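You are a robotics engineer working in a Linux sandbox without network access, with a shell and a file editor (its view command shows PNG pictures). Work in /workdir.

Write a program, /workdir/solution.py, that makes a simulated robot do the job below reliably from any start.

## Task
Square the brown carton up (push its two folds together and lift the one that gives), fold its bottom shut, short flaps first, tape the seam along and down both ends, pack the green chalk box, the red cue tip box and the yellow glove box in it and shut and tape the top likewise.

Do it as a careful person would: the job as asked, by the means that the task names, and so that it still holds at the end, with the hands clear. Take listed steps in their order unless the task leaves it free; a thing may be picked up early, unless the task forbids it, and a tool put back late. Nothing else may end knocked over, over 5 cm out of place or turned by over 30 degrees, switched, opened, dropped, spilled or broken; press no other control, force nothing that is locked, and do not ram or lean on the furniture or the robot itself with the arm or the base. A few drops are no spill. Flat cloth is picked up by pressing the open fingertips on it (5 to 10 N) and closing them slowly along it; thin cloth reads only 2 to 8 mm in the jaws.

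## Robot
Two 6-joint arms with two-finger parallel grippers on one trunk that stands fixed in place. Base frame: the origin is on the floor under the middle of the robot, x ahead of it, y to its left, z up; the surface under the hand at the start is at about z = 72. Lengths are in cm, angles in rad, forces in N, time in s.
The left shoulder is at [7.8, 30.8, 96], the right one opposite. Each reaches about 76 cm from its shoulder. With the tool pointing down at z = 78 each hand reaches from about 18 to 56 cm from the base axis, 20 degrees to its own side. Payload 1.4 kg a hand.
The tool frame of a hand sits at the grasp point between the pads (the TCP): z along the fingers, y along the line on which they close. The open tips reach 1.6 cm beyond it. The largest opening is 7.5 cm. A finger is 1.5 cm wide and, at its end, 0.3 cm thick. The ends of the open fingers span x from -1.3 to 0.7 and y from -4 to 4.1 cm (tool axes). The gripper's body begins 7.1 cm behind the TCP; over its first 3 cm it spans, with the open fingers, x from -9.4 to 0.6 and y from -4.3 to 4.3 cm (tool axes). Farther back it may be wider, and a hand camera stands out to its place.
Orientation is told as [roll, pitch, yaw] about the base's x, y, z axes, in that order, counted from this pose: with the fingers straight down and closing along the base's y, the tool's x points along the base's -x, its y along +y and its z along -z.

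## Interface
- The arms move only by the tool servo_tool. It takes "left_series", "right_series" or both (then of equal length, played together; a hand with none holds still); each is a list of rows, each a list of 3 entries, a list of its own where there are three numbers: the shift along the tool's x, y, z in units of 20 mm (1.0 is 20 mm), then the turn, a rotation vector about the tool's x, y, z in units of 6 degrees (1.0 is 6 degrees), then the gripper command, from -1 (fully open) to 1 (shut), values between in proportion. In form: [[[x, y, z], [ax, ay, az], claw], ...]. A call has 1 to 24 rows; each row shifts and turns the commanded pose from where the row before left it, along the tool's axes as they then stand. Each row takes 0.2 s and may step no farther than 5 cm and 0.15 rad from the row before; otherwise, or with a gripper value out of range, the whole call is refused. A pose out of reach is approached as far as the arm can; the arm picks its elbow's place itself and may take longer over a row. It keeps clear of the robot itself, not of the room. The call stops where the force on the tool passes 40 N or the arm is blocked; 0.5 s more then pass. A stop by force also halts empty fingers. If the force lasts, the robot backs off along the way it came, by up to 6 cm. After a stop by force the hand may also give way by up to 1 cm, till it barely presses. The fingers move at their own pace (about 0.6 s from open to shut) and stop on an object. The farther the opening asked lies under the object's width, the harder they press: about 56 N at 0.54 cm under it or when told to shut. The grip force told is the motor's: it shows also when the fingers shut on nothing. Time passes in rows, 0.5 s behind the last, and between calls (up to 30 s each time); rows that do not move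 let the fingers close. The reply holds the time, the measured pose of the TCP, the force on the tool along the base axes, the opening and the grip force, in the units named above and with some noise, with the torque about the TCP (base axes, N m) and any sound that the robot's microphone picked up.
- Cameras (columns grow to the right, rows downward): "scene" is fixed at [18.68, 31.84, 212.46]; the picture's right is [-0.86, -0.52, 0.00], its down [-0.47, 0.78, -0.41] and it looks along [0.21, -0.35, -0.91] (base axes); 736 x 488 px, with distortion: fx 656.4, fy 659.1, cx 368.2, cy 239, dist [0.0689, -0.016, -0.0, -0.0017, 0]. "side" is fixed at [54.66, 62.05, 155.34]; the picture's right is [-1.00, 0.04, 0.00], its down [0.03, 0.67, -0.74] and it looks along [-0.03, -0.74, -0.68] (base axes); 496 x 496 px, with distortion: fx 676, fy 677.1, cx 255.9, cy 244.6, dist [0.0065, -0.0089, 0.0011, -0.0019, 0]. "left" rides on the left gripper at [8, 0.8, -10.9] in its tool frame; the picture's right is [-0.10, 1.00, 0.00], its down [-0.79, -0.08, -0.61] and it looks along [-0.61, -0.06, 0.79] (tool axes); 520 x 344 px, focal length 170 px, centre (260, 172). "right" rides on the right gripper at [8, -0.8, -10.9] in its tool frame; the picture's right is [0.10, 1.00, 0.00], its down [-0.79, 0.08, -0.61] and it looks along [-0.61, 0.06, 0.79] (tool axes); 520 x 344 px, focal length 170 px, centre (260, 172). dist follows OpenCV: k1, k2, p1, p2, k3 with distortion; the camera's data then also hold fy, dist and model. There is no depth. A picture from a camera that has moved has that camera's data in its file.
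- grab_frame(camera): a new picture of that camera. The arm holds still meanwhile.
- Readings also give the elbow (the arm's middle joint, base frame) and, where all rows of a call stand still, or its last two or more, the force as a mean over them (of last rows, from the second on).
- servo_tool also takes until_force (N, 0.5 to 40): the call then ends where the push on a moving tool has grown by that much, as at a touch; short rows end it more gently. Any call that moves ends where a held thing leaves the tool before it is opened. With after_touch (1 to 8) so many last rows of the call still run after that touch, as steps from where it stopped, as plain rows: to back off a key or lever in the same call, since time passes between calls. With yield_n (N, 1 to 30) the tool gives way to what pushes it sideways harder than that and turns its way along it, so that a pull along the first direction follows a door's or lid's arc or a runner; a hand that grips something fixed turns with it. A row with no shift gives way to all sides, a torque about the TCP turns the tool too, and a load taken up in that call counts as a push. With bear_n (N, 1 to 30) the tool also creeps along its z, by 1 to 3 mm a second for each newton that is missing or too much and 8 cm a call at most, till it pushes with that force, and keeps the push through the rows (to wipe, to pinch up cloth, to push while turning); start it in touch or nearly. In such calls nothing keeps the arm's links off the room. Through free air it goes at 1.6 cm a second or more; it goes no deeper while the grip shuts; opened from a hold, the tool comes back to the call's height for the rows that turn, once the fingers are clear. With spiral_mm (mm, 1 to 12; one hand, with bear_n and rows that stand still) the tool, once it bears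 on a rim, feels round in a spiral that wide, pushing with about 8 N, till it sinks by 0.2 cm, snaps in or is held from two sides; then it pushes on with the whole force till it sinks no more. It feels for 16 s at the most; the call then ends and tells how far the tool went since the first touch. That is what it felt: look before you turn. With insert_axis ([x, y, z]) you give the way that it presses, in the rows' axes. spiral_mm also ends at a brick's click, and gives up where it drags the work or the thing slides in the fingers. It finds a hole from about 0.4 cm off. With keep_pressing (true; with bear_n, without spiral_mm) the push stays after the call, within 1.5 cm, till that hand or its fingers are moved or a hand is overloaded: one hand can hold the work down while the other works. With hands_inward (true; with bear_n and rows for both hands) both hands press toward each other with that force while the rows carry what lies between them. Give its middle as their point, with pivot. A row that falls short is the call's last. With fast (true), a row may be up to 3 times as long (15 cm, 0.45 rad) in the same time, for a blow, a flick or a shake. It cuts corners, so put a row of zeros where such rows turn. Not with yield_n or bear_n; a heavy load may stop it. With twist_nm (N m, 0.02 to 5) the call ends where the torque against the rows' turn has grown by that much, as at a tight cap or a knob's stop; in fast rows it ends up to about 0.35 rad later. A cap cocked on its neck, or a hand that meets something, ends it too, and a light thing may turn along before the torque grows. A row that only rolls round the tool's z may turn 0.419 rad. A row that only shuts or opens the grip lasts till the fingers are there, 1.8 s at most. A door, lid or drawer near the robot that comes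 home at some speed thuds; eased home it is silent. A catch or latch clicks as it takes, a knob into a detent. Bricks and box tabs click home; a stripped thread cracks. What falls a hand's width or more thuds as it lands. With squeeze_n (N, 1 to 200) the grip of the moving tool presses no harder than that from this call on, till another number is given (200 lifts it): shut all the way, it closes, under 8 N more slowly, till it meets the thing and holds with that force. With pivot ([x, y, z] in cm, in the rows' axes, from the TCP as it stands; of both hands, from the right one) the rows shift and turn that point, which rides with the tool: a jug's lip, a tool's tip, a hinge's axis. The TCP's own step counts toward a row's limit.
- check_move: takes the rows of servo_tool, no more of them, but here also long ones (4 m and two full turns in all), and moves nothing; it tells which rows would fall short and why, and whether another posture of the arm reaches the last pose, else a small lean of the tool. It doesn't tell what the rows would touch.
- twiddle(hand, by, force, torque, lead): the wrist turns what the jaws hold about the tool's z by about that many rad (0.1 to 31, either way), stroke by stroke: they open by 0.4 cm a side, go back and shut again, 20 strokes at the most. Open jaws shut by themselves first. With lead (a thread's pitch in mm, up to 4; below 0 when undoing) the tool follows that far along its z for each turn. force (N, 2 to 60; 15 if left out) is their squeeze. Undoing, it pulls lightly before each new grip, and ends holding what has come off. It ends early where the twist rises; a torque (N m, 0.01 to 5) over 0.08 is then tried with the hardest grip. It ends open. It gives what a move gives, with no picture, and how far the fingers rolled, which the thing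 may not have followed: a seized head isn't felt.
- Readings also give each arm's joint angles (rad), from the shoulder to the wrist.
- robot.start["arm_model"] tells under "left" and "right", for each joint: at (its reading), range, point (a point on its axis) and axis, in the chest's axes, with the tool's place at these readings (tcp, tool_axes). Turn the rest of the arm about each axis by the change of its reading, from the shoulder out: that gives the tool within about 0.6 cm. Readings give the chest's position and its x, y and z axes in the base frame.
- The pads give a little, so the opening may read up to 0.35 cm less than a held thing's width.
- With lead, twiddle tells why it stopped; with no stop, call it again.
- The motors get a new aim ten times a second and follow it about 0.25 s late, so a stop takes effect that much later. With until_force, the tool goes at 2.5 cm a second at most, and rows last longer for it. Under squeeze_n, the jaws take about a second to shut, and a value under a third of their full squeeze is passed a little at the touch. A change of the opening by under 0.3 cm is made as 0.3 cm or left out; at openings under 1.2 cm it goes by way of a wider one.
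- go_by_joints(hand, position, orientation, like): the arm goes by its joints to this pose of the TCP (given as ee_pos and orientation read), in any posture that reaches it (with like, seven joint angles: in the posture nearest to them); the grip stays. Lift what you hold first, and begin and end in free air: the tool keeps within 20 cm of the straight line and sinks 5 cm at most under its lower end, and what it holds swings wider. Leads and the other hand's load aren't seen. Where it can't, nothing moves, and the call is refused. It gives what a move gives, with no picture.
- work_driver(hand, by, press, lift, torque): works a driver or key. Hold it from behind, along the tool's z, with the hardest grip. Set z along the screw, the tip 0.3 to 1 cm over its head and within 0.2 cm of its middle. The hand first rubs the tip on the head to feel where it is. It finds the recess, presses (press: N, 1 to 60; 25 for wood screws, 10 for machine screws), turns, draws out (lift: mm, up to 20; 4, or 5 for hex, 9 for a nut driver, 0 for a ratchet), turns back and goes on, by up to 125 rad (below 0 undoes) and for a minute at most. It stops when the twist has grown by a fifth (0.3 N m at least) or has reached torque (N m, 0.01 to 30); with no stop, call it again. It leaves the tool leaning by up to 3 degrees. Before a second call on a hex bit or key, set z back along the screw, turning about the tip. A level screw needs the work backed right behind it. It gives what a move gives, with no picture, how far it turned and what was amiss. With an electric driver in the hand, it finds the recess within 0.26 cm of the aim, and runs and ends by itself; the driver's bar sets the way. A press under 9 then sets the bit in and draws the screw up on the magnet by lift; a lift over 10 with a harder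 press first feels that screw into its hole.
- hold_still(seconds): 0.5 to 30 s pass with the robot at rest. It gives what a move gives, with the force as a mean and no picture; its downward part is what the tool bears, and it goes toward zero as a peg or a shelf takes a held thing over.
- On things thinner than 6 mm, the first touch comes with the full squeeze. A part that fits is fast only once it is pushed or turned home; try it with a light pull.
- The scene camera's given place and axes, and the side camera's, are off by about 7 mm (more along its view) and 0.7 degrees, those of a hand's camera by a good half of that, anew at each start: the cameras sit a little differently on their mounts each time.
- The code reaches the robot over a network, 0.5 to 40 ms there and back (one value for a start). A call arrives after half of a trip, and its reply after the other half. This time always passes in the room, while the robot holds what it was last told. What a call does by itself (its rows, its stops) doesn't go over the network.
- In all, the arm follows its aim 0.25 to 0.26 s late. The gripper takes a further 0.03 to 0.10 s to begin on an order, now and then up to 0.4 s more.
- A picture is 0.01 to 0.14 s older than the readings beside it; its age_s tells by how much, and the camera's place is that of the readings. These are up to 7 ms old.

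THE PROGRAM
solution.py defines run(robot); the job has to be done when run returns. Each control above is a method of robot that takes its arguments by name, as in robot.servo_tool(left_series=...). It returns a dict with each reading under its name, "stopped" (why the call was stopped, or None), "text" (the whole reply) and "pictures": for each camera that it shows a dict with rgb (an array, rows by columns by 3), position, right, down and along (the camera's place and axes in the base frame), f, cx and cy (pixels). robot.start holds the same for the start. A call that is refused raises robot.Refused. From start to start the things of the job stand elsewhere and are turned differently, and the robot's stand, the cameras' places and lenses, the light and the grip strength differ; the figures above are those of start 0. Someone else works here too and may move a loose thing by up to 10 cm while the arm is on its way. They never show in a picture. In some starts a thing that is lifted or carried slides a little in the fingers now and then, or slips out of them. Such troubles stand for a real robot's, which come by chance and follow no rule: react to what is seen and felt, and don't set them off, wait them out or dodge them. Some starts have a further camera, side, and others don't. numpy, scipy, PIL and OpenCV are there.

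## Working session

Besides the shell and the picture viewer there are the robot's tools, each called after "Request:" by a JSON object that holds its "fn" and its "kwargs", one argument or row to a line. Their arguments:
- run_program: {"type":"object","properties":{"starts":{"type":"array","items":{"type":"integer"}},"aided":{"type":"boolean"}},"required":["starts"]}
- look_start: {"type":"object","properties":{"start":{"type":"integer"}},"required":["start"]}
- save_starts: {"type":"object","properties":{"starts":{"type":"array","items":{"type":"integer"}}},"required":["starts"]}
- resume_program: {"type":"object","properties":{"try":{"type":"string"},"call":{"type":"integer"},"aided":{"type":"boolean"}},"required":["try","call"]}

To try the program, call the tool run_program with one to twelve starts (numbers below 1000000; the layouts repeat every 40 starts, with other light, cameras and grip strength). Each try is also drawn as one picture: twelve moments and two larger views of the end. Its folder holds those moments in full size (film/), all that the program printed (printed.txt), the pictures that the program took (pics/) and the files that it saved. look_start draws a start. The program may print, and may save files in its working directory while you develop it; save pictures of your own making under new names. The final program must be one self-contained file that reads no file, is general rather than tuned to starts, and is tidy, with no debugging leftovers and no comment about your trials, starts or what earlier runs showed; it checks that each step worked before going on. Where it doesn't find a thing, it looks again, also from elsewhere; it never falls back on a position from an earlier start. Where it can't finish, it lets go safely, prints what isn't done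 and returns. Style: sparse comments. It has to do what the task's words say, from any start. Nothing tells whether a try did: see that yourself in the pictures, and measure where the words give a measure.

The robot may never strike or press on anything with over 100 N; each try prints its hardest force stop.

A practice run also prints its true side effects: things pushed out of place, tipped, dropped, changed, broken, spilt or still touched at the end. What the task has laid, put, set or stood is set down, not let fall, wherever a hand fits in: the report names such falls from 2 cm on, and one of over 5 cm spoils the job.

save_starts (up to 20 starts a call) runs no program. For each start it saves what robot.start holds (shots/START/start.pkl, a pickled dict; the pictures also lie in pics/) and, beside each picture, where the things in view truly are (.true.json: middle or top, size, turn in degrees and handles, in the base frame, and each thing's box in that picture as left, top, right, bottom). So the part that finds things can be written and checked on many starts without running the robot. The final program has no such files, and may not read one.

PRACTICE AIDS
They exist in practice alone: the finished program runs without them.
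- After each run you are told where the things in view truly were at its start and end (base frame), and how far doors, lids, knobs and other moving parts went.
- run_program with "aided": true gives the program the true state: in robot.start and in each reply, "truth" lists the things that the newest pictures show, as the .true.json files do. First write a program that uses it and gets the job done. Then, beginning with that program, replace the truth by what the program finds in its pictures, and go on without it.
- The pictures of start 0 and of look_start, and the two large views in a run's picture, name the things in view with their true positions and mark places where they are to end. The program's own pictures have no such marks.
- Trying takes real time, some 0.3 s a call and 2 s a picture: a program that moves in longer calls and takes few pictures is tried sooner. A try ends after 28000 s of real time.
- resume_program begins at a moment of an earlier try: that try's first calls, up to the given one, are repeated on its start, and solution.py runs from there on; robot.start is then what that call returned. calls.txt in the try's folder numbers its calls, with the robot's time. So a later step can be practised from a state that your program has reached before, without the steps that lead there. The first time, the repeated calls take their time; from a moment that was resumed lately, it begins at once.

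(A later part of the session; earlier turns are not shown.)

```bash
cd /workdir; cat src/b_arm.py; cat src/g_bench.py
```

```text
# ---------------------------------------------------------------- motion

Way = namedtuple('Way', 'p R opening force at', defaults=(None,) * 5)
Load = namedtuple('Load', 'weight centre balls thing origin', defaults=(None, None))
EMPTY = Load(0, 0 * Z, NOTHING)
MOST_LEAD = .49


class Arms:
    """Moves the hands in true coordinates, allowing for joint offsets, friction, loads and pushes."""

    def __init__(self, robot):
        self.robot, self.read, self.heard = robot, dict(robot.start), []
        self.load = {h: EMPTY for h in HANDS}
        self.opening = {h: self.read[h + '_opening'] for h in HANDS}
        self.sent, self.aim, self.drag, self.wrench, self.unsure = {}, {}, {}, {}, {}
        for h in HANDS:
            self.reset(h)

    def angles(self, h):
        return np.delete(self.read[h + '_joint angles'], 2) + OFFSET[h]

    def reset(self, h):
        self.sent[h], self.aim[h] = self.angles(h) - OFFSET[h], self.angles(h)
        self.drag[h], self.wrench[h], self.unsure[h] = np.zeros(6), np.zeros(6), True

    def correct(self, h, offset, shift):
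        self.aim[h] = self.aim[h] + offset
        OFFSET[h], SHIFT[h] = OFFSET[h] + offset, SHIFT[h] + shift

    def pose(self, h):
        return chain(h, self.angles(h))[:2]

    def goal(self, h):
        return chain(h, self.aim[h])[:2]

    def hull(self, h):
        return hull(chain(h, self.angles(h)), self.width(h), self.load[h].balls)

    def width(self, h):
        return self.read[h + '_opening']

    def give(self, h, direction):
        """How far (cm) a newton bends the arm in a direction."""
        c = chain(h, self.aim[h])
        return (chain(h, self.aim[h] + spring(h, c, direction)).P - c.P) @ direction

    def carrying(self, *hands):
        return any(self.load[h].weight for h in hands)

    def note(self, reply):
        self.read.update({k: v for k, v in reply.items() if k != 'pictures'})
        self.heard += [sound.strip() for sound in str(reply.get('heard') or '').split(',') if sound]

    def wait(self, seconds):
        self.note(self.robot.hold_still(seconds=seconds))

    def lead(self, h, Q, opening, wrenches):
        """The joint commands under which the arm comes to the true angles Q and exerts the wrenches."""
        c, load, drags = chain(h, Q), self.load[h], []
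        for step in np.diff(np.vstack([self.aim[h], Q]), axis=0):
            drags.append(np.clip((drags[-1] if drags else self.drag[h]) + step / (.3 * DEG), -1, 1))
        weight = load.weight * Z
        free = Q + (FRICTION_LOADED if load.weight > 2 else FRICTION) * drags
        free += spring(h, c, weight + 0 * c.P, np.cross(c.R @ load.centre / 100, weight))
        push = spring(h, c, wrenches[:, :3], wrenches[:, 3:])
        push /= np.maximum(norm(push, axis=1, keepdims=True) / MOST_LEAD, 1)
        tries = limited(h, free + np.linspace(1, 0, 11)[:, None, None] * push, .01)
        allowed = guard(h, tries, opening) > 0
        allowed[-1] = True
        return tries[allowed.argmax(0), np.arange(len(Q))] - OFFSET[h], drags[-1]

    def play(self, tracks, leeway=3, **options):
        """Run tracks of (true joint angles, opening, wrench), one a hand; rows may fall a little short."""
        tracks = {h: [np.array(column) for column in zip(*track)] for h, track in tracks.items()}
        led, needs = {}, []
        for h, (Q, openings, wrenches) in tracks.items():
            commands, self.drag[h] = self.lead(h, Q, openings.max(), wrenches)
            led[h] = np.vstack([self.sent[h], commands])
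            c = chain(h, led[h])
            needs += [norm(np.diff(c.P, axis=0), axis=1) / 4.5,
                      norm(rotvec(np.swapaxes(c.R[:-1], 1, 2) @ c.R[1:]), axis=1) / .135]
        parts = np.maximum(np.ceil(np.max(needs, 0)), 1).astype(int)
        steps = [(i, (k + 1) / n) for i, n in enumerate(parts) for k in range(n)]
        for first in range(0, len(steps), 24):
            batch, rows, sent = steps[first:first + 24], {}, {}
            for h, (_, openings, _) in tracks.items():
                sent[h] = np.array([self.sent[h]] + [led[h][i] * (1 - u) + led[h][i + 1] * u for i, u in batch])
                c = chain(h, sent[h])
                back = np.swapaxes(c.R[:-1], 1, 2)
                shifts = (back @ np.diff(c.P, axis=0)[..., None])[..., 0] / 2
                turns = rotvec(back @ c.R[1:]) / (6 * DEG)
                rows[h + '_series'] = [[s.tolist(), t.tolist(), float(np.clip(1 - openings[i] / 3.75, -1, 1))]
                                       for s, t, (i, _) in zip(shifts, turns, batch)]
            try:
                reply = self.robot.servo_tool(**rows, **options)
            except self.robot.Refused as refusal:
                raise Trouble(str(refusal))
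            self.note(reply)
            why = reply['stopped'] or next((f'{key}: {reply[key]}' for key in reply if 'out of reach' in key), '')
            row = re.search(r'row (\d+)', why)
            done = min(int(row[1]), len(batch)) if row else len(batch)
            end = batch[done - 1][0]
            for h, (Q, openings, wrenches) in tracks.items():
                self.sent[h], self.aim[h] = sent[h][done], Q[end]
                self.opening[h], self.wrench[h] = openings[end], wrenches[end]
                if reply['stopped'] and f'({OTHER[h]} hand)' not in why:
                    self.reset(h)
                elif why:
                    self.sent[h], self.unsure[h] = sent[h][done - 1:done + 1].mean(0), True
            short = re.search(r'short by ([\d.]+) cm', why)
            lacking = float(short[1]) + .2 if short else 1 if 'left the tool' in why and not self.carrying(*tracks) else np.inf
            if lacking < min(leeway, 1.5):
                rest = {h: list(zip(*track))[min(end + bool(short), len(track[0]) - 1):] for h, track in tracks.items()}
                return self.play(rest, leeway - lacking, **options) if end + bool(short) < len(parts) else None
            if why:
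                raise Trouble(why)

    def move(self, step=2.5, swing=.09, rows=1, squeeze=None, **hands):
        """Lead hands in straight lines through ways; what a way leaves out stays as it is."""
        hands = {h: [ways] if isinstance(ways, Way) else ways for h, ways in hands.items()}
        now = {h: (*self.goal(h), self.opening[h], self.wrench[h]) for h in hands}
        tracks = {h: [] for h in hands}
        for i in range(max(map(len, hands.values()))):
            then, count = {}, rows
            for h, ways in hands.items():
                way = ways[i] if i < len(ways) else Way()
                p, R, opening = (old if new is None else new for old, new in zip(now[h], way[:3]))
                wrench = now[h][3]
                if way.force is not None:
                    wrench = np.r_[way.force, np.cross(0 * Z if way.at is None else way.at - p, way.force) / 100]
                then[h] = p, R, opening, wrench
                count = max(count, norm(p - now[h][0]) / step, norm(rotvec(now[h][1].T @ R)) / swing,
                            norm((wrench - now[h][3])[:3]) / 1.5, norm((wrench - now[h][3])[3:]) / .3)
            count = int(np.ceil(count - 1e-6))
            u = np.arange(1, count + 1)[:, None] / count
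            for h in hands:
                (p0, R0, _, w0), (p1, R1, opening, w1) = now[h], then[h]
                Q = joints(h, p0 + (p1 - p0) * u, R0 @ Rotation.from_rotvec(rotvec(R0.T @ R1) * u).as_matrix())[0]
                if norm(chain(h, Q[-1]).P - p1) > 3 or slack(h, Q).min() < -.15:
                    raise Trouble(f'the {h} hand cannot reach')
                tracks[h] += [(limited(h, q), opening, w0 + (w1 - w0) * k) for q, k in zip(Q, u)]
            now = then
        self.play(tracks, **({} if squeeze is None else {'squeeze_n': squeeze}))

    def grip(self, h, opening, squeeze=200):
        self.move(rows=4 if opening else 7, squeeze=squeeze, **{h: Way(opening=opening)})

    def withdraw(self, h):
        """Draw a hand back or up, whichever there is room for."""
        p, R = self.goal(h)
        shifts = np.array([2 * Z - 5 * R[:, 2], -5 * R[:, 2], 5 * Z, 4 * Z + 3 * X, 4 * Z - 3 * X, 3 * Z, Z - 2 * R[:, 2]])
        Q, margin = joints(h, p + shifts, np.broadcast_to(R, (len(shifts), 3, 3)))
        body = hull(chain(h, Q), self.width(h), self.load[h].balls)
        spare = np.min([10 * margin, guard(h, Q, self.width(h)), apart(body, self.hull(OTHER[h])) - .5], 0)
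        if spare.max() > 0:
            self.move(step=1.5, **{h: Way(p + shifts[(spare > 0).argmax()], force=0 * Z)})

    def let_go(self):
        """Ease off, open hands that carry nothing, and draw back."""
        with suppress(Trouble):
            self.move(rows=4, **{h: Way(*self.pose(h), force=0 * Z) for h in HANDS})
        for h in HANDS:
            if not self.carrying(h) and self.width(h) < 7:
                with suppress(Trouble):
                    self.grip(h, min(self.width(h) + 3.5, 7.5))
            with suppress(Trouble):
                self.withdraw(h)

    def settle(self, h):
        """After a stop the pose that the robot holds as its command is not known; name it anew."""
        self.reset(h)
        c = chain(h, self.sent[h])
        try:
            self.note(self.robot.go_by_joints(
                hand=h, position=(c.P - SHIFT[h]).tolist(), like=np.insert(self.sent[h], 2, 0).tolist(),
                orientation=Rotation.from_matrix(c.R * [-1, 1, -1]).as_euler('xyz').tolist()))
            self.unsure[h] = False
        except self.robot.Refused:
            pass

    def glide(self, **routes):
        """Follow routes of joint angles through free air; hands given together arrive together."""
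        fine, count = {}, 1
        for h, route in routes.items():
            if self.unsure[h]:
                self.settle(h)
            points = np.vstack([self.aim[h]] + list(route))
            Q = np.vstack([np.linspace(a, b, 20) for a, b in zip(points, points[1:])])
            c = chain(h, Q)
            pace = np.max([norm(np.diff(c.P, axis=0), axis=1) / 3.6, abs(np.diff(Q, axis=0)).max(1) / .11,
                           norm(rotvec(np.swapaxes(c.R[:-1], 1, 2) @ c.R[1:]), axis=1) / .11], 0)
            fine[h] = Q, np.r_[0, np.cumsum(pace + 1e-9)] * (1.25 if self.load[h].weight else 1)
            count = max(count, int(np.ceil(fine[h][1][-1])))
        u = np.r_[np.arange(1, count) / count, 1 - .35 / count, 1]
        self.play({h: [(q, self.opening[h], np.zeros(6)) for q in np.transpose([np.interp(u * t[-1], t, j) for j in Q.T])]
                   for h, (Q, t) in fine.items()})

    def route(self, h, goal, blocks, other, opening, seed):
        """Joint angles that lead to the goal, and by how much they lack the room that is wanted."""
        rng, start, held, weights = np.random.default_rng(seed), self.aim[h], self.load[h].balls, vec(1.5, 1.5, 1.2, .8, .8, .4)
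        blocks = list(blocks) + [TOP]

        def clear(Q):
            c = chain(h, Q)
            body = np.concatenate([skin(c, opening, held), links(c)], -2)
            return np.stack([room(body, blocks), np.minimum(guard(h, Q, opening), room(body, [PLATE])) + 1,
                             apart(hull(c, opening, held), other) - 1.2], -1)

        ends = clear(np.array([start, goal])) - .3

        def lack(Q):
            eased = [e + 5 * norm((Q - q) * weights, axis=-1)[..., None] for e, q in zip(ends, (start, goal))]
            return np.maximum(np.minimum(3, np.minimum(*eased)) - clear(Q), 0).max(-1)

        plain, drawn = [start, goal], []
        for q, far in ((start, goal), (goal, start)):
            c = chain(h, q)
            shifts = np.vstack([vec([8, 0], [16, 0], [24, 0], [2, -6], [6, -11]) @ [Z, c.R[:, 2]], rng.uniform(.2, 1, (120, 1)) * (
                5 * rng.normal(size=(120, 3)) + rng.uniform([0, -12], [20, 0], (120, 2)) @ [Z, c.R[:, 2]])])
            near = joints(h, c.P + shifts, np.broadcast_to(c.R, (125, 3, 3)))[0]
            plain.append(limited(h, near[:5], .02))
            drawn.append(near[5:] + (far - q) * rng.uniform(0, .6, (120, 6)) * (rng.random((120, 1)) < .5))
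        between = start + (goal - start) * rng.random((160, 6)) + rng.normal(size=(160, 6)) * [.25, .2, .3, .3, .25, .2]
        drawn = limited(h, np.vstack(drawn + [between - rng.random((160, 1)) * [0, .5, .2, 0, 0, 0]]), .08)
        nodes = np.vstack(plain + [drawn[np.argsort(lack(drawn) + .01 * rng.random(len(drawn)))[:40 + 35 * seed]]])
        length = norm((nodes[:, None] - nodes) * weights, axis=-1)
        lacks, checked, best = 0 * length, set(), (np.inf, None, None)
        for attempt in range(120):
            if attempt == 1:
                u = np.linspace(0, 1, 12)[1:, None, None, None] ** 2
                lacks[:2] = np.maximum(lacks[:2], lack(nodes[:2, None] * (1 - u) + nodes * u).max(0))
                lacks[:, :2] = lacks[:2].T
            if attempt == 12:
                i, j = np.triu_indices(len(nodes))
                lacks[i, j] = lacks[j, i] = np.maximum(lacks[i, j], lack((nodes[i] + nodes[j]) / 2))
            before, path = dijkstra(length + .1 + 4 * lacks, indices=1, return_predecessors=True)[1], [0]
            while path[-1] != 1:
                path.append(before[path[-1]])
            edges = list(zip(path, path[1:]))
            fresh = set(edges) - checked
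            for i, j in fresh:
                lacks[i, j] = lacks[j, i] = lack(np.linspace(nodes[i], nodes[j], int(length[i, j] * 16) + 3)).max()
            checked |= fresh
            total = sum(length[e] + .1 + 4 * lacks[e] for e in edges)
            if total < best[0]:
                best = total, nodes[path[1:]], max(lacks[e] for e in edges)
            if not fresh or total < length[0, 1] + .2:
                break
        return best[1:]

    def travel(self, h, goal, blocks, opening=None):
        """Go through free air to a way, or to joint angles."""
        if isinstance(goal, Way):
            opening, (goal, margin) = goal.opening, joints(h, goal.p, goal.R)
            if margin < -.03:
                raise Trouble(f'the {h} hand cannot reach')
        opening = self.opening[h] if opening is None else opening
        for seed in range(3):
            route, lack = self.route(h, limited(h, goal), blocks, self.hull(OTHER[h]), max(opening, self.width(h)), seed)
            if lack < 1.6 + .4 * seed:
                self.opening[h] = opening
                try:
                    return self.glide(**{h: route})
                except Trouble as trouble:
                    if 'out of reach' not in str(trouble):
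                        raise
        raise NoWay(f'the {h} hand finds no free way')


# ---------------------------------------------------------------- keeping track of the table

# Joint angles from which the hand cameras see the table from many sides; the last ones are the arms' rest.
TOUR = {'left': vec([.21, -.35, 2.18, .69, .85, -1.83], [.31, .71, .62, 1.42, .96, -1.59], [.74, -.03, 1.65, 1.06, 1.61, -1.8],
                    [1.1, -.55, 2.46, .4, 2.14, -1.68], [.4, -.05, 1.74, .76, 1.26, .23], [.51, .72, .58, 1.35, 1.24, -.08],
                    [.12, .48, 1.13, 1.41, .8, 1.74], [.33, -.47, 2.37, .36, 1.07, 1.66], [1.04, -.6, 2.5, .19, 1.72, 1.39],
                    [.15, .28, 1.3, 1.18, 1.33, -.3], [.05, 0, 1.65, 1.15, 1, -.2]),
        'right': vec([.19, -.09, 1.63, 1.09, 1.33, -.15], [1.05, -.56, 2.17, .99, 2.1, -.2], [.95, -.4, 1.98, 1.4, 2.12, 1.71],
                     [.1, .23, 1.27, 1.41, 1.56, 1.88], [-.56, -.05, 1.85, 1.32, .7, 1.82], [-.6, -.2, 1.7, 1.5, 1.6, 1.5],
                     [-.5, .05, 1.45, 1.5, 1.6, -1.5], [.13, .43, 1.09, 1.36, 1.5, -1.88], [.71, -.46, 2.12, .91, 1.95, -1.86],
                     [-.57, -.5, 2.1, 1.19, .88, -1.77], [-.35, -.1, 1.72, 1.35, .95, -.7])}
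UNSEEN = block(vec(70, 0, 85), 55 * X, 150 * Y, 13 * Z)
EYE, GAZE = vec(8, 0, -10.9), unit(vec(-.22, 0, 1))


class Bench:
    """What lies where."""

    def __init__(self, arms):
        self.arms, self.eyes, self.white = arms, Eyes(arms), {}
        self.carton, self.gun, self.boxes = Lying([0, 0, -135, 2]), Gun([0, 0, -45]), [Box(paint) for paint in BOXES]
        self.fixed, self.loose, self.sights = [TOP, UNSEEN], [], []
        self.scene = vec(*arms.robot.start['pictures']['scene']['position'])

    def blocks(self, *without):
        without += tuple(load.thing for load in self.arms.load.values())
        return self.fixed + [grown(b, .6) for thing in self.loose if thing not in without and not thing.floor for b in thing.blocks()]

    def inside(self, points):
        """How far points lie from the table's front edge and from its left one."""
        return (points - self.corner) @ self.inward.T

    def safe(self, points):
        return self.inside(points).min((-1, -2)) + 2

    def go(self, h, goal):
        """Take a hand somewhere; tells whether the other one had to give way."""
        try:
            return self.arms.travel(h, goal, self.blocks())
        except NoWay:
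            self.arms.travel(OTHER[h], TOUR[OTHER[h]][-1], self.blocks())
            self.arms.travel(h, goal, self.blocks())
            return True

    def set_down(self, h, way=None):
        """Set down what a hand holds, by default where it was taken."""
        arms, load = self.arms, self.arms.load[h]
        way = way or load.origin
        self.go(h, Way(way.p + 7 * Z, way.R))
        arms.move(step=1.5, **{h: Way(way.p + 1.5 * Z)})
        arms.move(step=.4, **{h: Way(way.p - .3 * Z)})
        arms.load[h], load.thing.x = EMPTY, load.thing.carried(load.origin, *way[:2])
        arms.move(rows=2, **{h: Way()})
        arms.grip(h, way.opening)
        arms.move(**{h: Way(way.p + 7 * Z)})

    def tour(self):
        arms, views = self.arms, []
        for h in HANDS:
            p = arms.goal(h)[0]
            arms.move(**{h: Way(vec(*p[:2], max(p[2], 103.5)) + 3 * unit((BASE[h] - p) * [1, 1, 0]))})
        for h in HANDS:
            arms.travel(h, TOUR[h][-1], [UNSEEN])
        for h in HANDS:
            for angles in TOUR[h]:
                arms.travel(h, angles, [UNSEEN])
                views.append(self.eyes.shoot(h))
        return views + [self.eyes.shoot('scene')]

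    def survey(self):
        views = self.tour()
        points = self.eyes.calibrate(views)
        for camera in (*HANDS, 'scene'):
            plain = np.vstack([cv2.remap(view.rgb, np.float32(view.project(GRID[25:55, 50:90])), None, 1).reshape(-1, 3)
                               for view in views if view.camera == camera]).astype(float)
            self.white[camera] = np.median(plain[(plain.min(1) > 70) & (plain.max(1) < 1.3 * plain.min(1))], 0)
        sights = [Sight(view, self.white[view.camera]) for view in views]
        self.corner, away = table_corner(sights)
        self.furnish(away, leaflet(points))
        back, along = np.moveaxis(self.inside(GRID), -1, 0)
        table = (back > 0) & (back < 42) & (along > 0)
        for thing, where in ((self.carton, table & (along < 60)), (self.gun, table & (along > 45) & (GRID[..., 1] < -20) & (GRID[..., 0] > 7)),
                             *((box, table & (along < 35)) for box in self.boxes)):
            self.find(thing, sights, where)
            self.loose.append(thing)
        self.fence()

    def furnish(self, away, tent):
        """Beyond the table's left edge there is a rail, and at its back the leaflet."""
        along = np.cross(away, Z)
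        self.inward = np.array([away, along])
        self.fixed = [TOP, block(self.corner + 30 * away - 30.5 * along, 90 * away, 30 * along, 9 * Z)] + (
            tent or [block(self.corner + 50 * away + 40 * along, 12 * away, 30 * along, 27 * Z)])

    def fence(self):
        """What lies beyond the gun is not part of the job."""
        away, along = self.inward
        self.fixed.append(block(self.corner + 40 * away + (self.inside(self.gun.at)[1] + 42) * along, 40 * away, 30 * along, 7 * Z))

    def search(self, thing, sights, where):
        blocks = self.blocks(thing)[1:]
        at = peak(np.where(where, heat(sights, thing.paint, thing.height, blocks), np.float32(-1)), thing.across)
        sights = sorted(sights, key=lambda sight: -sight.shows(at + thing.height * Z, thing.across / 2))[:6]
        tries = [fit(sights, thing.shape, [*(at - thing.ahead * heading(yaw))[:2], yaw, *thing.x[3:]],
                     2.5 * vec(*thing.spread), blocks, 10) for yaw in thing.x[2] + vec(*thing.turns)]
        return fit(sights, thing.shape, max(tries, key=lambda found: found.score).x, thing.spread, blocks)

    def find(self, thing, sights, where):
        found = self.search(thing, sights, where)
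        thing.x = found.x
        if found.fill < thing.least:
            self.look(thing)

    def glance(self, thing, doubt=1, around=False):
        """Find a thing anew from where the hands are; gives how far off it was, or None if it is not seen well."""
        sights = self.sights = [Sight(self.eyes.shoot(camera), self.white[camera]) for camera in (*HANDS, 'scene')]
        found = fit(sights, thing.shape, thing.x, doubt * vec(*thing.spread), self.blocks(thing)[1:])
        if around and (found.fill < thing.least + .15 or thing.gap(found.x) > 3):
            other = self.search(thing, sights, norm(GRID - thing.at - thing.ahead * thing.axes[:, 0], axis=-1) < 16)
            found = other if other.score > found.score + 3 else found
        if found.fill < thing.least or found.seen < .5 or thing.gap(found.x) > 3 and not around:
            return None
        off, thing.x = thing.gap(found.x), found.x
        return off

    def tape_seen(self):
        """What the last pictures say for tape (up to 1) or against it: at four spots of the seam, and down the two ends."""
        u, v, top = self.carton.side(0)[0], self.carton.side(2)[0], self.carton.at + self.carton.top * Z
        spots = [(top + along * u, Z) for along in (-8.5, -3, 3, 8.5)] + [(top + 11.4 * out - 1.8 * Z, out) for out in (u, -u)]
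        votes = [[cv2.remap(sight.map('tape'), np.float32([sight.view.project(spot + np.outer((-1, 0, 1), v))]), None, 1).mean()
                  for sight in self.sights if unit(sight.view.C - spot) @ out > .2] for spot, out in spots]
        return vec(*(max(filter(None, row), default=0) for row in votes))

    def watch(self, h, thing, avoid=NOTHING, variant=0):
        """Take a hand to where its camera sees a thing and the scene camera still does."""
        arms, point = self.arms, thing.at + thing.height * Z + thing.ahead * thing.axes[:, 0]
        R = cone(-Z, (0, 15, 30, 45, 60), 8)
        i, far = combinations(range(len(R)), vec(20, 27, 36) + thing.across)
        R, gaze = R[i], R[i] @ GAZE
        P = point - far[:, None] * gaze - R @ EYE
        wanted = unit(heading(SIDE[h] * (70 + 40 * variant)) - 1.3 * Z)
        rays = (thing.outline() + thing.height / 2 * Z - P[:, None]) @ R - EYE
        missed = (abs(np.arctan2(-rays[..., 0], rays[..., 2]) / DEG - 11) > 17).mean(1)
        cost = (3 * (1 - gaze @ wanted) + .2 * norm(joints(h, P, R)[0] - arms.aim[h], axis=1) + 4 * missed
                + (far - thing.across > 30) / 2 + np.maximum(SIDE[h] * P[:, 1], 0) / 12)
        load = arms.load[h]
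        options = rate(h, [Stage(P, R, self.blocks() + [PLATE], 7.5, 0 * Z, load.balls)], cost, 200)
        hulls, line = options.hulls[0], unit(self.scene - point)
        aside = (norm(np.cross(hulls[..., :3] - point, line), axis=-1) - hulls[..., 3]).min(1)
        spare = np.minimum(options.room, apart(hulls, np.vstack([arms.hull(OTHER[h]), avoid])) - 3.5)
        best = (1.5 * worth(spare) - options.cost + .15 * np.minimum(aside, thing.across)).argmax()
        i = options.index[best]
        goal = Way(P[i], R[i], None if load.weight else 7.5) if spare[best] > 0 else TOUR[h][-1]
        self.go(h, goal)

    def look(self, thing, doubt=1.5):
        """Look at a thing with all cameras, and again from elsewhere if it is not seen well."""
        for variant in (0, -1, 1):
            for h in HANDS:
                try:
                    self.watch(h, thing, variant=variant)
                except Trouble:
                    self.arms.let_go()
            if self.glance(thing, doubt, True) is not None:
                return
        raise Trouble(f'the {thing.name} is not to be seen')
```

```bash
cd /workdir; cat dev/tr.sh; cat dev/tail.py | head -90; ls runs/094_start47 | head -30
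```

```text
#!/bin/bash
# tr.sh RUN [from call] [pattern to drop]: condensed trace
cd /workdir; for d in runs/$1*; do echo "== $d"; awk -v n=${2:-53} '$1+0>=n' $d/trace.txt | grep -v "  find\| done \| ACT ${3:-\|  see}" | sed 's/ cpu[0-9.]*//; s/hand out of reach, approached as far as the arm can/OOR/; s/; the commanded pose is now the measured one//; s/ @ .*//; s/the arm would meet//; s/  */ /g' | cut -c1-150; done


# ================================================================ dev tail: trace, truth comparison, checkpoints
import pickle,time,os,glob,traceback
np.set_printoptions(precision=1,suppress=True,linewidth=200)
GL=globals()
def fm(x): return '['+' '.join('%.1f'%v for v in np.ravel(x))+']'
class Logged:
    def __init__(s,r):
        s.r=r; s.start=r.start; s.Refused=r.Refused; s.n=0; s.t=r.start.get('t',0); s.f=open('log.pkl','wb'); s.tr=open('trace.txt','w'); s.T={}; s.see(r.start); s.shots=[]
    def say(s,*a): print('%4d %5.0f'%(s.n,s.t),*a,file=s.tr,flush=True)
    def see(s,r):
        t=r.get('truth') or []
        for o in (t['things'] if isinstance(t,dict) else t): s.T[o['name']]=dict(o,call=s.n)
    def dump(s,*a): pickle.dump(a,s.f); s.f.flush()
    def __getattr__(s,name):
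        def call(**k):
            r=getattr(s.r,name)(**k); s.n+=1; s.see(r); s.t=r.get('t',s.t)
            s.dump(s.n,name,k,{a:b for a,b in r.items() if a not in('pictures','truth','text')})
            odd=[(key,v) for key,v in r.items() if 'out of reach' in key or key in('stopped','heard') and v]
            if odd: s.say('     !',str(odd)[:260])
            return r
        return call
def true_x(thing,T):
    if isinstance(thing,Box):
        o=[v for k,v in T.items() if k.startswith(thing.paint) and k.endswith('box') and k.split()[1] in('chalk','cue','glove')][0]
        return vec(*o['centre'][:2],thing.x[2]+wrap(o['yaw']-thing.x[2],180)),'z%.1f tilt%d'%(o['centre'][2]-72,o['tilt']),o['call']
    if isinstance(thing,Gun):
        g=T['red tape gun']; return vec(*(vec(*g['centre'])+spin(2,g['yaw']*DEG)@[3.75,.85,0])[:2],g['yaw']),'z%.1f tilt%d'%(g['centre'][2]-72,g['tilt']),g['call']
    f,b=T['brown carton'],T['brown carton back wall']; now=180-b['now']
    if isinstance(thing,Lying): return vec(*f['centre'][:2],f['yaw'],now),'tilt%d'%f['tilt'],min(f['call'],b['call'])
    m=(vec(*f['centre'])+b['centre'])/2; phi=thing.x[2]+wrap(f['yaw']-thing.x[2],180); w=vec(*f['centre'])-b['centre']; w*=np.sign(w@heading(phi-90)); a=[np.nan]*4
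    for k,o in T.items():
        if k.endswith(('top' if thing.upright else 'bottom')+' flap'):
            d=vec(*o['pivot'])-m
            a[(0 if d@heading(phi)>0 else 1) if k.split()[2] in('left','right') else (2 if d@heading(phi-90)>0 else 3)]=o['now']
    return vec(*m[:2],phi,wrap(bearing(w)-phi+90),*a),'z%.1f tilt%d'%(m[2]-72,f['tilt']),min(f['call'],b['call'])
def versus(L,thing):
    try: x,more,call=true_x(thing,L.T); return 'err %s %s%s'%(fm(thing.x-x),more,' (old %d)'%call if call<L.n-3 else '')
    except Exception as e: return ''
class Saver(pickle.Pickler):
    def persistent_id(s,o):
        if isinstance(o,type) and GL.get(o.__name__) is o and o.__module__==Job.__module__: return o.__name__
        if isinstance(o,Logged): return 'robot'
class Loader(pickle.Unpickler):
    def persistent_load(s,k): return s.robot if k=='robot' else GL[k]
def instrument(L,job):
    def wrapm(cls,name,f): old=getattr(cls,name); setattr(cls,name,lambda *a,**k:f(old,*a,**k))
    def shoot(old,e,cam):
        v=old(e,cam); v.n=L.n; L.dump(L.n,'view',dict(v.__dict__,rgb=cv2.imencode('.png',v.rgb)[1]),None); return v
    wrapm(Eyes,'shoot',shoot)
    def play(old,a,*x,**k):
        try: return old(a,*x,**k)
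        finally: L.dump(L.n,'state',{h:(a.aim[h],a.sent[h],a.drag[h],a.wrench[h],a.angles(h),a.load[h].weight) for h in x[0]},None)
    wrapm(Arms,'play',play)
    fits=[]; oldfit=GL['fit']
    def newfit(*a,**k): r=oldfit(*a,**k); fits.append(r); return r
    GL['fit']=newfit
    def glance(old,b,thing,*a,**k):
        fits.clear(); before=thing.x.copy(); t=time.process_time(); r=old(b,thing,*a,**k)
        L.say('  see',thing.name,'None' if r is None else 'off%.1f'%r,fm(thing.x),versus(L,thing),*('f%.2f/%.1f'%(f.fill,f.seen) for f in (fits if len(fits)<3 else [fits[0],fits[-1]])),'cpu%.1f'%(time.process_time()-t))
        L.dump(L.n,'glance',dict(cls=type(thing).__name__,d=dict(thing.__dict__),before=before,args=a,blocks=b.blocks(thing),white=b.white,T=L.T,OFFSET=dict(OFFSET),SHIFT=dict(SHIFT)),r); return r
    wrapm(Bench,'glance',glance)
    def find(old,b,thing,*a):
        fits.clear(); r=old(b,thing,*a); L.say('  find',thing.name,fm(thing.x),versus(L,thing),'f%.2f/%.1f'%fits[-1][1:3] if fits else ''); return r
    wrapm(Bench,'find',find)
    def perform(old,j,thing,planner):
        def p():
            t=time.process_time(); plan=planner(); name=plan.act.__qualname__.split('.')[0]; L.say(' plan',name,*plan.ready,'room%.1f cpu%.1f'%(plan.room,time.process_time()-t))
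            def act(arms): L.say(' ACT',name); r=plan.act(arms); L.say(' done',name); return r
            act.__qualname__=name; return plan._replace(act=act)
        return old(j,thing,p)
    wrapm(Job,'perform',perform)
    def until(old,j,done,act,*a,**k):
        def act2():
            L.mark()
            try: return act()
            except Trouble as e: L.say(' TROUBLE',e,'@',' < '.join('%s:%d'%(f.name,f.lineno) for f in traceback.extract_tb(e.__traceback__)[::-1] if f.name not in('<lambda>','act2'))[:150]); raise
        return old(j,done,act2,*a,**k)
    wrapm(Job,'until',until)
    def mark():
        with open('ck%04d.pkl'%L.n,'wb') as f: Saver(f).dump(dict(job=job,step=L.step,n=L.n,t=L.t,T=L.T,OFFSET=dict(OFFSET),SHIFT=dict(SHIFT)))
    L.mark=mark
def run(robot):
    L=Logged(robot); L.step=0
    if robot.start.get('t',0)>1:
        def same(f):
            u=Loader(open(f,'rb')); u.robot=L; d=u.load(); return d if abs(d['t']-robot.start['t'])<.3 else None
        d=next(filter(None,map(same,sorted(glob.glob('/workdir/runs/%s_start%s/ck*.pkl'%(RESUME,os.getcwd().split('start')[-1]))))))
        job=d['job']; L.step=d['step']; L.n=d['n']; L.T={**d['T'],**L.T}; OFFSET.update(d['OFFSET']); SHIFT.update(d['SHIFT'])
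calls.txt
ck0000.pkl
ck0054.pkl
ck0068.pkl
ck0096.pkl
ck0111.pkl
ck0143.pkl
ck0164.pkl
ck0181.pkl
ck0200.pkl
ck0242.pkl
ck0263.pkl
ck0285.pkl
ck0290.pkl
ck0303.pkl
ck0360.pkl
ck0382.pkl
ck0387.pkl
ck0414.pkl
ck0467.pkl
ck0503.pkl
ck0518.pkl
ck0531.pkl
film
film.png
log.pkl
pics
printed.txt
solution.py
trace.txt
```

```bash
cd /workdir; dev/tr.sh 094_start47 0 '\|glance\|look' | cut -c1-210 | tail -60
```

```text
 325 632 plan taping left right room2.5
 330 641 see carton off0.4 [44.5 -9.5 144.0 -1.4 92.0 92.0 53.1 52.5] err [0.2 0.2 -1.0 1.3 0.4 -1.3 0.7 1.0] z12.6 tilt90 f0.86/1.2
 332 650 ! [('heard', 'rip')]
 335 652 ! [('heard', 'rip')]
 337 654 ! [('heard', 'rip')]
 338 657 ! [('heard', 'rip')]
 342 672 ! [('heard', 'rip, rip, rip, rip')]
 343 678 ! [('heard', 'rip, rip')]
 345 684 ! [('heard', 'rip, snap')]
 360 712 see carton off1.0 [44.0 -8.9 145.1 -1.8 92.0 92.0 90.0 90.0] err [-0.3 0.4 -0.9 0.9 0.4 -1.3 -0.4 -0.3] z12.6 tilt90 f0.94/2.9
 360 712 STEP 5 turning it over
 360 712 plan turning_over left right room2.8
 366 725 see carton off0.3 [44.0 -9.0 145.8 -4.1 92.0 92.0 90.0 90.0] err [-0.3 0.2 -0.2 -1.3 0.4 -1.3 -0.4 -0.3] z12.6 tilt90 f0.94/1.8
 382 757 see carton off2.4 [42.7 -8.6 144.9 6.4 0.0 0.0 0.0 -0.0] err [4.0 -2.9 87.9 -83.5 -0.1 -1.3 -0.8 nan] z11.3 tilt87 f0.76/3.0
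 382 757 STEP 6 packing the green box
 387 763 see green box off2.2 [48.8 11.6 67.9] err [-0.3 0.4 2.9] z1.4 tilt0 f0.78/1.8
 387 763 plan shifting right room3.0
 391 767 see carton None [42.7 -8.6 144.9 6.4 0.0 0.0 0.0 -0.0] err [2.4 -5.8 86.9 -83.4 -0.1 -1.3 -0.8 nan] z11.3 tilt87 f0.89/2.1
 396 775 see carton off4.8 [45.0 -5.2 148.5 3.4 0.0 0.0 -0.0 -0.0] err [4.4 -2.8 88.5 -86.2 -0.1 -1.2 -0.8 nan] z11.3 tilt87 f0.76/3.0 f0.76/3.0
 396 775 plan shifting right room2.4
 400 782 see carton off1.3 [45.9 -4.5 149.4 2.3 0.0 0.0 -0.0 -0.0] err [4.5 -2.7 -73.6 75.4 -1.2 -0.1 nan -0.8] z11.4 tilt87 f0.89/2.9
 400 782 plan shifting left room2.7
 414 811 see carton off16.0 [47.9 -4.9 154.8 -1.8 0.0 0.0 -0.0 -0.0] err [5.1 -2.5 -89.2 88.1 -1.2 -0.3 nan -0.7] z11.3 tilt87 f0.76/2.1 f0.76/2.1
 414 811 plan shifting right room3.0
 420 822 see carton None [47.9 -4.9 154.8 -1.8 0.0 0.0 -0.0 -0.0] err [4.0 -6.9 -80.2 87.9 -1.2 -0.3 nan -0.7] z11.3 tilt87 f0.78/2.6
 425 828 see carton off7.4 [49.4 -0.8 142.1 1.5 0.0 0.0 -0.0 -0.0] err [4.6 -2.8 84.1 91.4 -0.3 -1.2 -0.7 nan] z11.3 tilt87 f0.73/2.9 f0.73/2.9
 425 828 plan shifting right room3.0
 430 836 see carton None [49.4 -0.8 142.1 1.5 0.0 0.0 -0.0 -0.0] err [4.7 -3.2 85.1 -88.2 -0.3 -1.2 -0.7 nan] z11.3 tilt87 f0.79/2.5
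 432 839 ! [('stopped', 'stopped in row 6 (right hand): the force on the tool passed its limit at 52 N (the readings are from after the stop)')]
 438 843 see carton off8.1 [50.7 -2.4 167.8 -10.5 0.0 0.1 -0.0 -0.0] err [4.4 -3.0 -75.2 -100.3 -1.2 -0.2 nan -0.7] z11.3 tilt87 f0.78/2.5 f0.78/2.5
 438 843 plan shifting left room2.7
 444 851 see carton None [50.7 -2.4 167.8 -10.5 0.0 0.1 -0.0 -0.0] err [4.1 -0.3 -78.2 79.4 -1.2 -0.2 nan -0.7] z11.3 tilt88 f0.80/2.7
 449 855 see carton off6.2 [53.4 -5.3 157.8 1.1 0.0 0.1 -0.1 -0.1] err [5.4 -2.4 88.8 91.0 -0.3 -1.1 -0.8 nan] z11.3 tilt88 f0.80/3.0 f0.80/3.0
 449 855 plan shifting right room3.0
 453 860 see carton None [53.4 -5.3 157.8 1.1 0.0 0.1 -0.1 -0.1] err [4.4 -5.3 -87.2 -88.9 -1.2 -0.2 nan -0.8] z11.3 tilt88 f0.79/2.5
 458 865 see carton off2.7 [54.9 -4.4 162.0 8.6 0.0 0.1 -0.1 -0.1] err [4.8 -1.7 88.0 -80.9 -0.3 -1.1 -0.8 nan] z11.3 tilt87 f0.79/3.0
 458 865 TROUBLE the carton does not stay in place
 467 876 see green box off4.2 [51.3 14.0 58.4] err [-0.2 0.2 0.4] z1.4 tilt0 f0.78/1.2 f0.79/1.2
 467 876 plan shifting right room3.0
 471 881 see carton None [54.9 -4.4 162.0 8.6 0.0 0.1 -0.1 -0.1] err [9.6 0.9 82.0 -80.6 -0.3 -1.0 -0.8 nan] z11.3 tilt87 f0.85/1.6
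 476 886 see carton off19.9 [49.5 -16.5 132.5 14.8 0.0 0.1 -0.1 -0.1] err [2.7 -1.7 76.5 -74.7 -0.3 -1.0 -0.8 nan] z11.3 tilt87 f0.87/2.5 f0.82/2.6
 476 886 plan shifting right room2.6
 480 892 see carton None [49.5 -16.5 132.5 14.8 0.0 0.1 -0.1 -0.1] err [2.7 -1.7 76.5 -74.7 -0.3 -1.0 -0.8 nan] z11.3 tilt87 f0.82/2.8
 485 902 see carton off10.2 [52.4 -16.8 164.1 -0.7 0.0 0.1 -0.1 -0.1] err [5.5 -1.9 -89.9 -90.4 -1.3 -0.4 nan -0.8] z11.3 tilt87 f0.79/3.0 f0.79/3.0
 485 902 plan shifting right room2.6
 490 912 see carton off1.7 [52.7 -15.4 165.6 0.3 0.0 0.1 -0.1 -0.1] err [5.4 -1.6 -89.4 -89.2 -1.3 -0.4 nan -0.8] z11.3 tilt87 f0.81/2.4
 490 912 plan shifting right room2.4
 493 922 TROUBLE the fingers have not closed on the flap
 503 936 see green box off0.7 [51.1 14.4 61.2] err [-0.4 0.6 3.2] z1.4 tilt0 f0.74/1.8
 503 936 plan sliding left room2.9
 508 946 see green box off0.8 [51.6 14.2 58.7] err [0.1 0.4 0.7] z1.4 tilt0 f0.83/0.9
 508 946 plan sliding left room3.0
 518 962 see green box off1.4 [44.0 4.8 56.7] err [-0.2 0.3 -0.3] z1.4 tilt0 f0.76/1.8
 518 962 plan picking right room0.9
 523 971 see green box off0.4 [44.3 4.6 57.1] err [0.1 0.1 0.1] z1.4 tilt0 f0.83/1.6
 531 993 STEP 7 packing the red box
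 536 1003 see red box None [62.8 -24.0 58.4] err [-0.2 0.1 3.4] z1.5 tilt0 f0.76/0.4
 541 1007 see red box None [62.8 -24.0 58.4] err [-0.2 0.1 3.4] z1.5 tilt0 f0.64/0.2
 546 1011 see red box None [62.8 -24.0 58.4] err [-0.2 0.1 3.4] z1.5 tilt0 f0.72/0.4
 546 1011 STOPPED the red box is not to be seen
```

View /workdir/runs/094_start47/film.png

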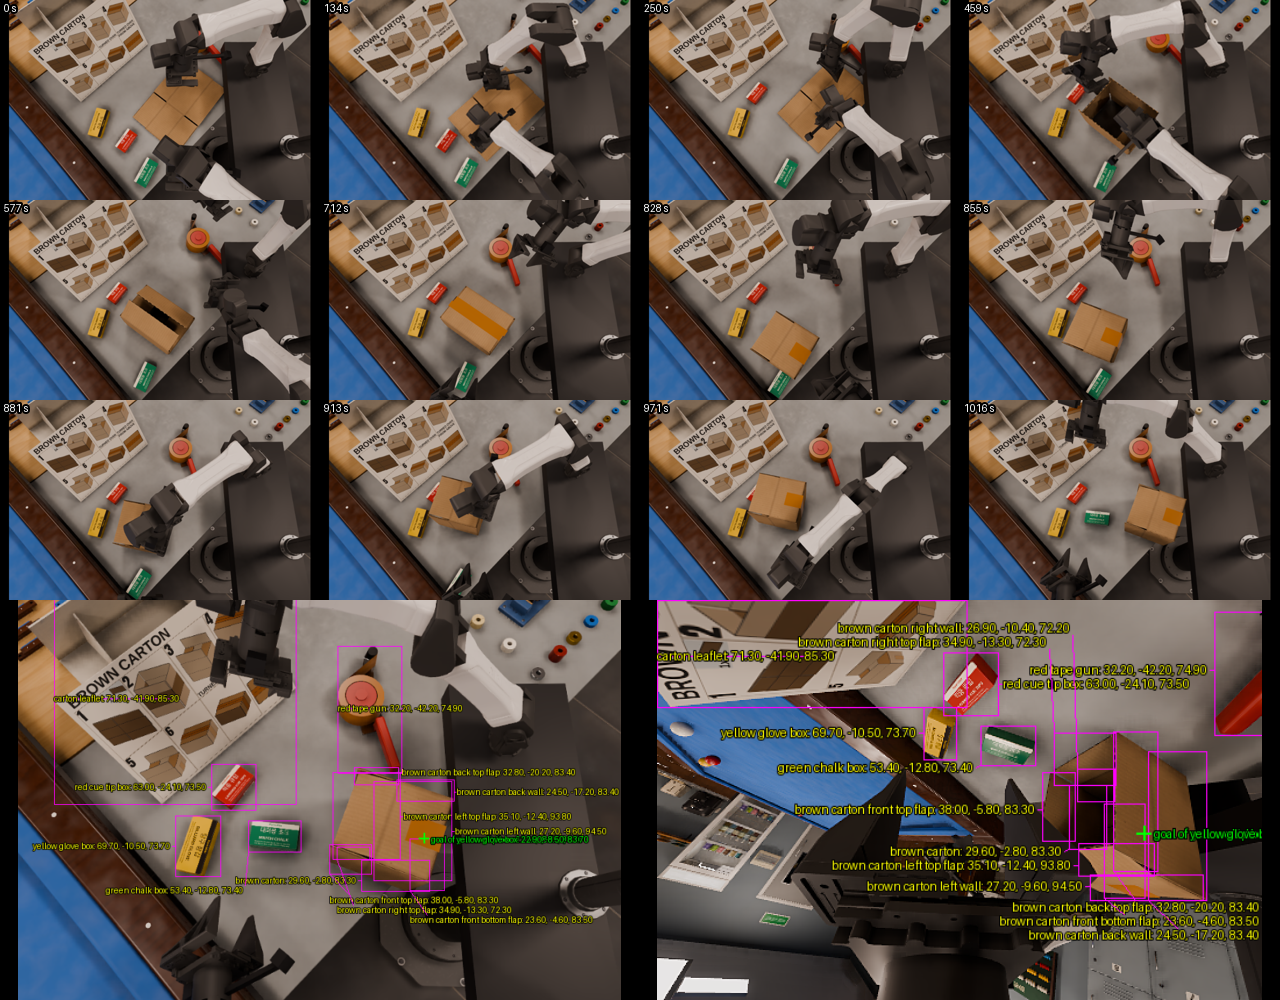

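```bash
cd /workdir; cat dev/mv.py; dev/py dev/mv.py 094_start47 366 378; grep -n "N (the" runs/094_start47/trace.txt | cut -c1-140
```

```text
"""mv.py RUN first last: each call's end pose, error, force, opening"""
import sys; from rlog import *
G=src(); globals().update(G)
L=rlog(sys.argv[1]); a,b=int(sys.argv[2]),int(sys.argv[3]); rd={}
for n,kind,k,r in L:
    if kind=='glance': OFFSET.update(k['OFFSET']); SHIFT.update(k['SHIFT'])
    if kind=='servo_tool': rd=r; rows=max(len(v) for kk,v in k.items() if 'series' in kk)
    if a<=n<=b and kind=='state':
        for h,(aim,sent,drag,w,ang,wt) in k.items():
            if sys.argv[4:] and h!=sys.argv[4]: continue
            g,c=chain(h,aim),chain(h,ang); f=lambda v:' '.join('%.1f'%x for x in v)
            print(n,h[0],'r%d'%rows,'aim',f(g.P),'off',f(c.P-g.P),'z',' '.join('%.2f'%x for x in g.R[:,2]),'x',' '.join('%.2f'%x for x in g.R[:,0]),'F',f(w[:3]),'read',' '.join('%.0f'%x for x in rd[h+'_force']),'o%.1f'%rd[h+'_opening'])
367 l r3 aim 50.6 -1.4 80.6 off -0.8 -0.1 -1.1 z -0.04 -0.91 -0.42 x -0.22 0.42 -0.88 F 0.0 0.0 0.0 read 9 -2 -4 o0.0
367 r r3 aim 40.3 -18.3 81.1 off -0.4 0.0 0.1 z 0.51 0.70 -0.50 x -0.65 0.69 0.31 F 0.0 0.0 0.0 read -4 -2 4 o0.0
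368 l r5 aim 50.3 -1.8 80.6 off -0.9 -0.4 -1.0 z -0.04 -0.91 -0.42 x -0.22 0.42 -0.88 F -4.0 -5.7 0.0 read 12 3 -3 o0.0
368 r r5 aim 40.6 -17.9 81.1 off -0.3 -0.1 0.2 z 0.51 0.70 -0.50 x -0.65 0.69 0.31 F 4.0 5.7 0.0 read -8 -6 5 o0.0
369 l r15 aim 50.3 -1.8 89.6 off -0.9 -0.2 -1.8 z -0.04 -0.91 -0.42 x -0.22 0.42 -0.88 F -4.0 -5.7 0.0 read 2 5 -4 o0.0
369 r r15 aim 40.6 -17.9 90.1 off 0.1 -0.0 0.2 z 0.51 0.70 -0.50 x -0.65 0.69 0.31 F 4.0 5.7 0.0 read -3 -4 -4 o0.0
370 l r1 aim 50.3 -1.8 89.6 off -0.8 -0.2 -1.4 z -0.04 -0.91 -0.42 x -0.22 0.42 -0.88 F -3.4 -4.9 0.0 read 1 4 -4 o0.0
370 r r1 aim 40.6 -17.9 90.1 off -0.0 0.0 0.2 z 0.51 0.70 -0.50 x -0.65 0.69 0.31 F 3.4 4.9 0.0 read -3 -6 -3 o0.0
371 l r8 aim 52.0 -3.0 93.4 off -0.3 -0.3 0.2 z -0.04 -0.91 -0.42 x -0.22 0.42 -0.88 F -3.4 -4.9 0.0 read -10 9 -1 o0.0
371 r r8 aim 42.2 -19.1 93.9 off -0.2 0.3 -0.2 z 0.51 0.70 -0.50 x -0.65 0.69 0.31 F 3.4 4.9 0.0 read -3 -1 -4 o0.0
373 l r10 aim 50.3 -1.8 88.9 off -0.6 -0.3 -1.1 z -0.04 -0.91 -0.42 x -0.22 0.42 -0.88 F -3.4 -4.9 0.0 read 13 1 -1 o0.0
373 r r10 aim 40.6 -17.9 89.4 off 0.0 -0.1 0.4 z 0.51 0.70 -0.50 x -0.65 0.69 0.31 F 3.4 4.9 0.0 read -2 -8 4 o0.0
374 l r12 aim 47.1 0.4 84.9 off -0.6 -0.2 -1.2 z -0.04 -0.91 -0.42 x -0.22 0.42 -0.88 F -3.4 -4.9 0.0 read 10 0 -3 o0.0
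374 r r12 aim 37.3 -15.6 85.4 off 0.0 0.0 0.2 z 0.51 0.70 -0.50 x -0.65 0.69 0.31 F 3.4 4.9 0.0 read -2 -6 5 o0.0
375 l r8 aim 47.1 0.4 81.1 off -0.3 -0.3 0.2 z -0.04 -0.91 -0.42 x -0.22 0.42 -0.88 F -3.4 -4.9 0.0 read 2 4 3 o0.0
375 r r8 aim 37.3 -15.6 81.6 off -0.1 0.1 0.2 z 0.51 0.70 -0.50 x -0.65 0.69 0.31 F 3.4 4.9 0.0 read -4 -6 4 o0.0
376 l r3 aim 47.9 -0.1 80.9 off -0.5 -0.0 -0.0 z -0.04 -0.91 -0.42 x -0.22 0.42 -0.88 F -3.4 -4.9 0.0 read -6 6 3 o0.0
376 r r3 aim 38.1 -16.2 81.4 off 0.3 0.0 0.3 z 0.51 0.70 -0.50 x -0.65 0.69 0.31 F 3.4 4.9 0.0 read -7 -1 3 o0.0
377 l r5 aim 49.6 2.3 80.9 off 0.0 0.0 0.4 z -0.04 -0.91 -0.42 x -0.22 0.42 -0.88 F 0.0 0.0 0.0 read -10 1 2 o0.0
377 r r5 aim 36.4 -18.7 81.4 off -0.2 -0.1 -0.3 z 0.51 0.70 -0.50 x -0.65 0.69 0.31 F 0.0 0.0 0.0 read 2 2 -5 o0.0
378 l r20 aim 39.6 16.5 96.2 off 0.2 0.0 -0.3 z 0.14 -0.86 -0.50 x -0.75 -0.42 0.51 F 0.0 0.0 0.0 read 7 2 -1 o7.5
18:  83   170      ! [('stopped', 'stopped in row 1 (left hand): the force on the tool passed its limit at 90 N (the readings are from after
19:  83   170  TROUBLE stopped in row 1 (left hand): the force on the tool passed its limit at 90 N (the readings are from after the stop); 
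120: 432   839      ! [('stopped', 'stopped in row 6 (right hand): the force on the tool passed its limit at 52 N (the readings are from aft
```

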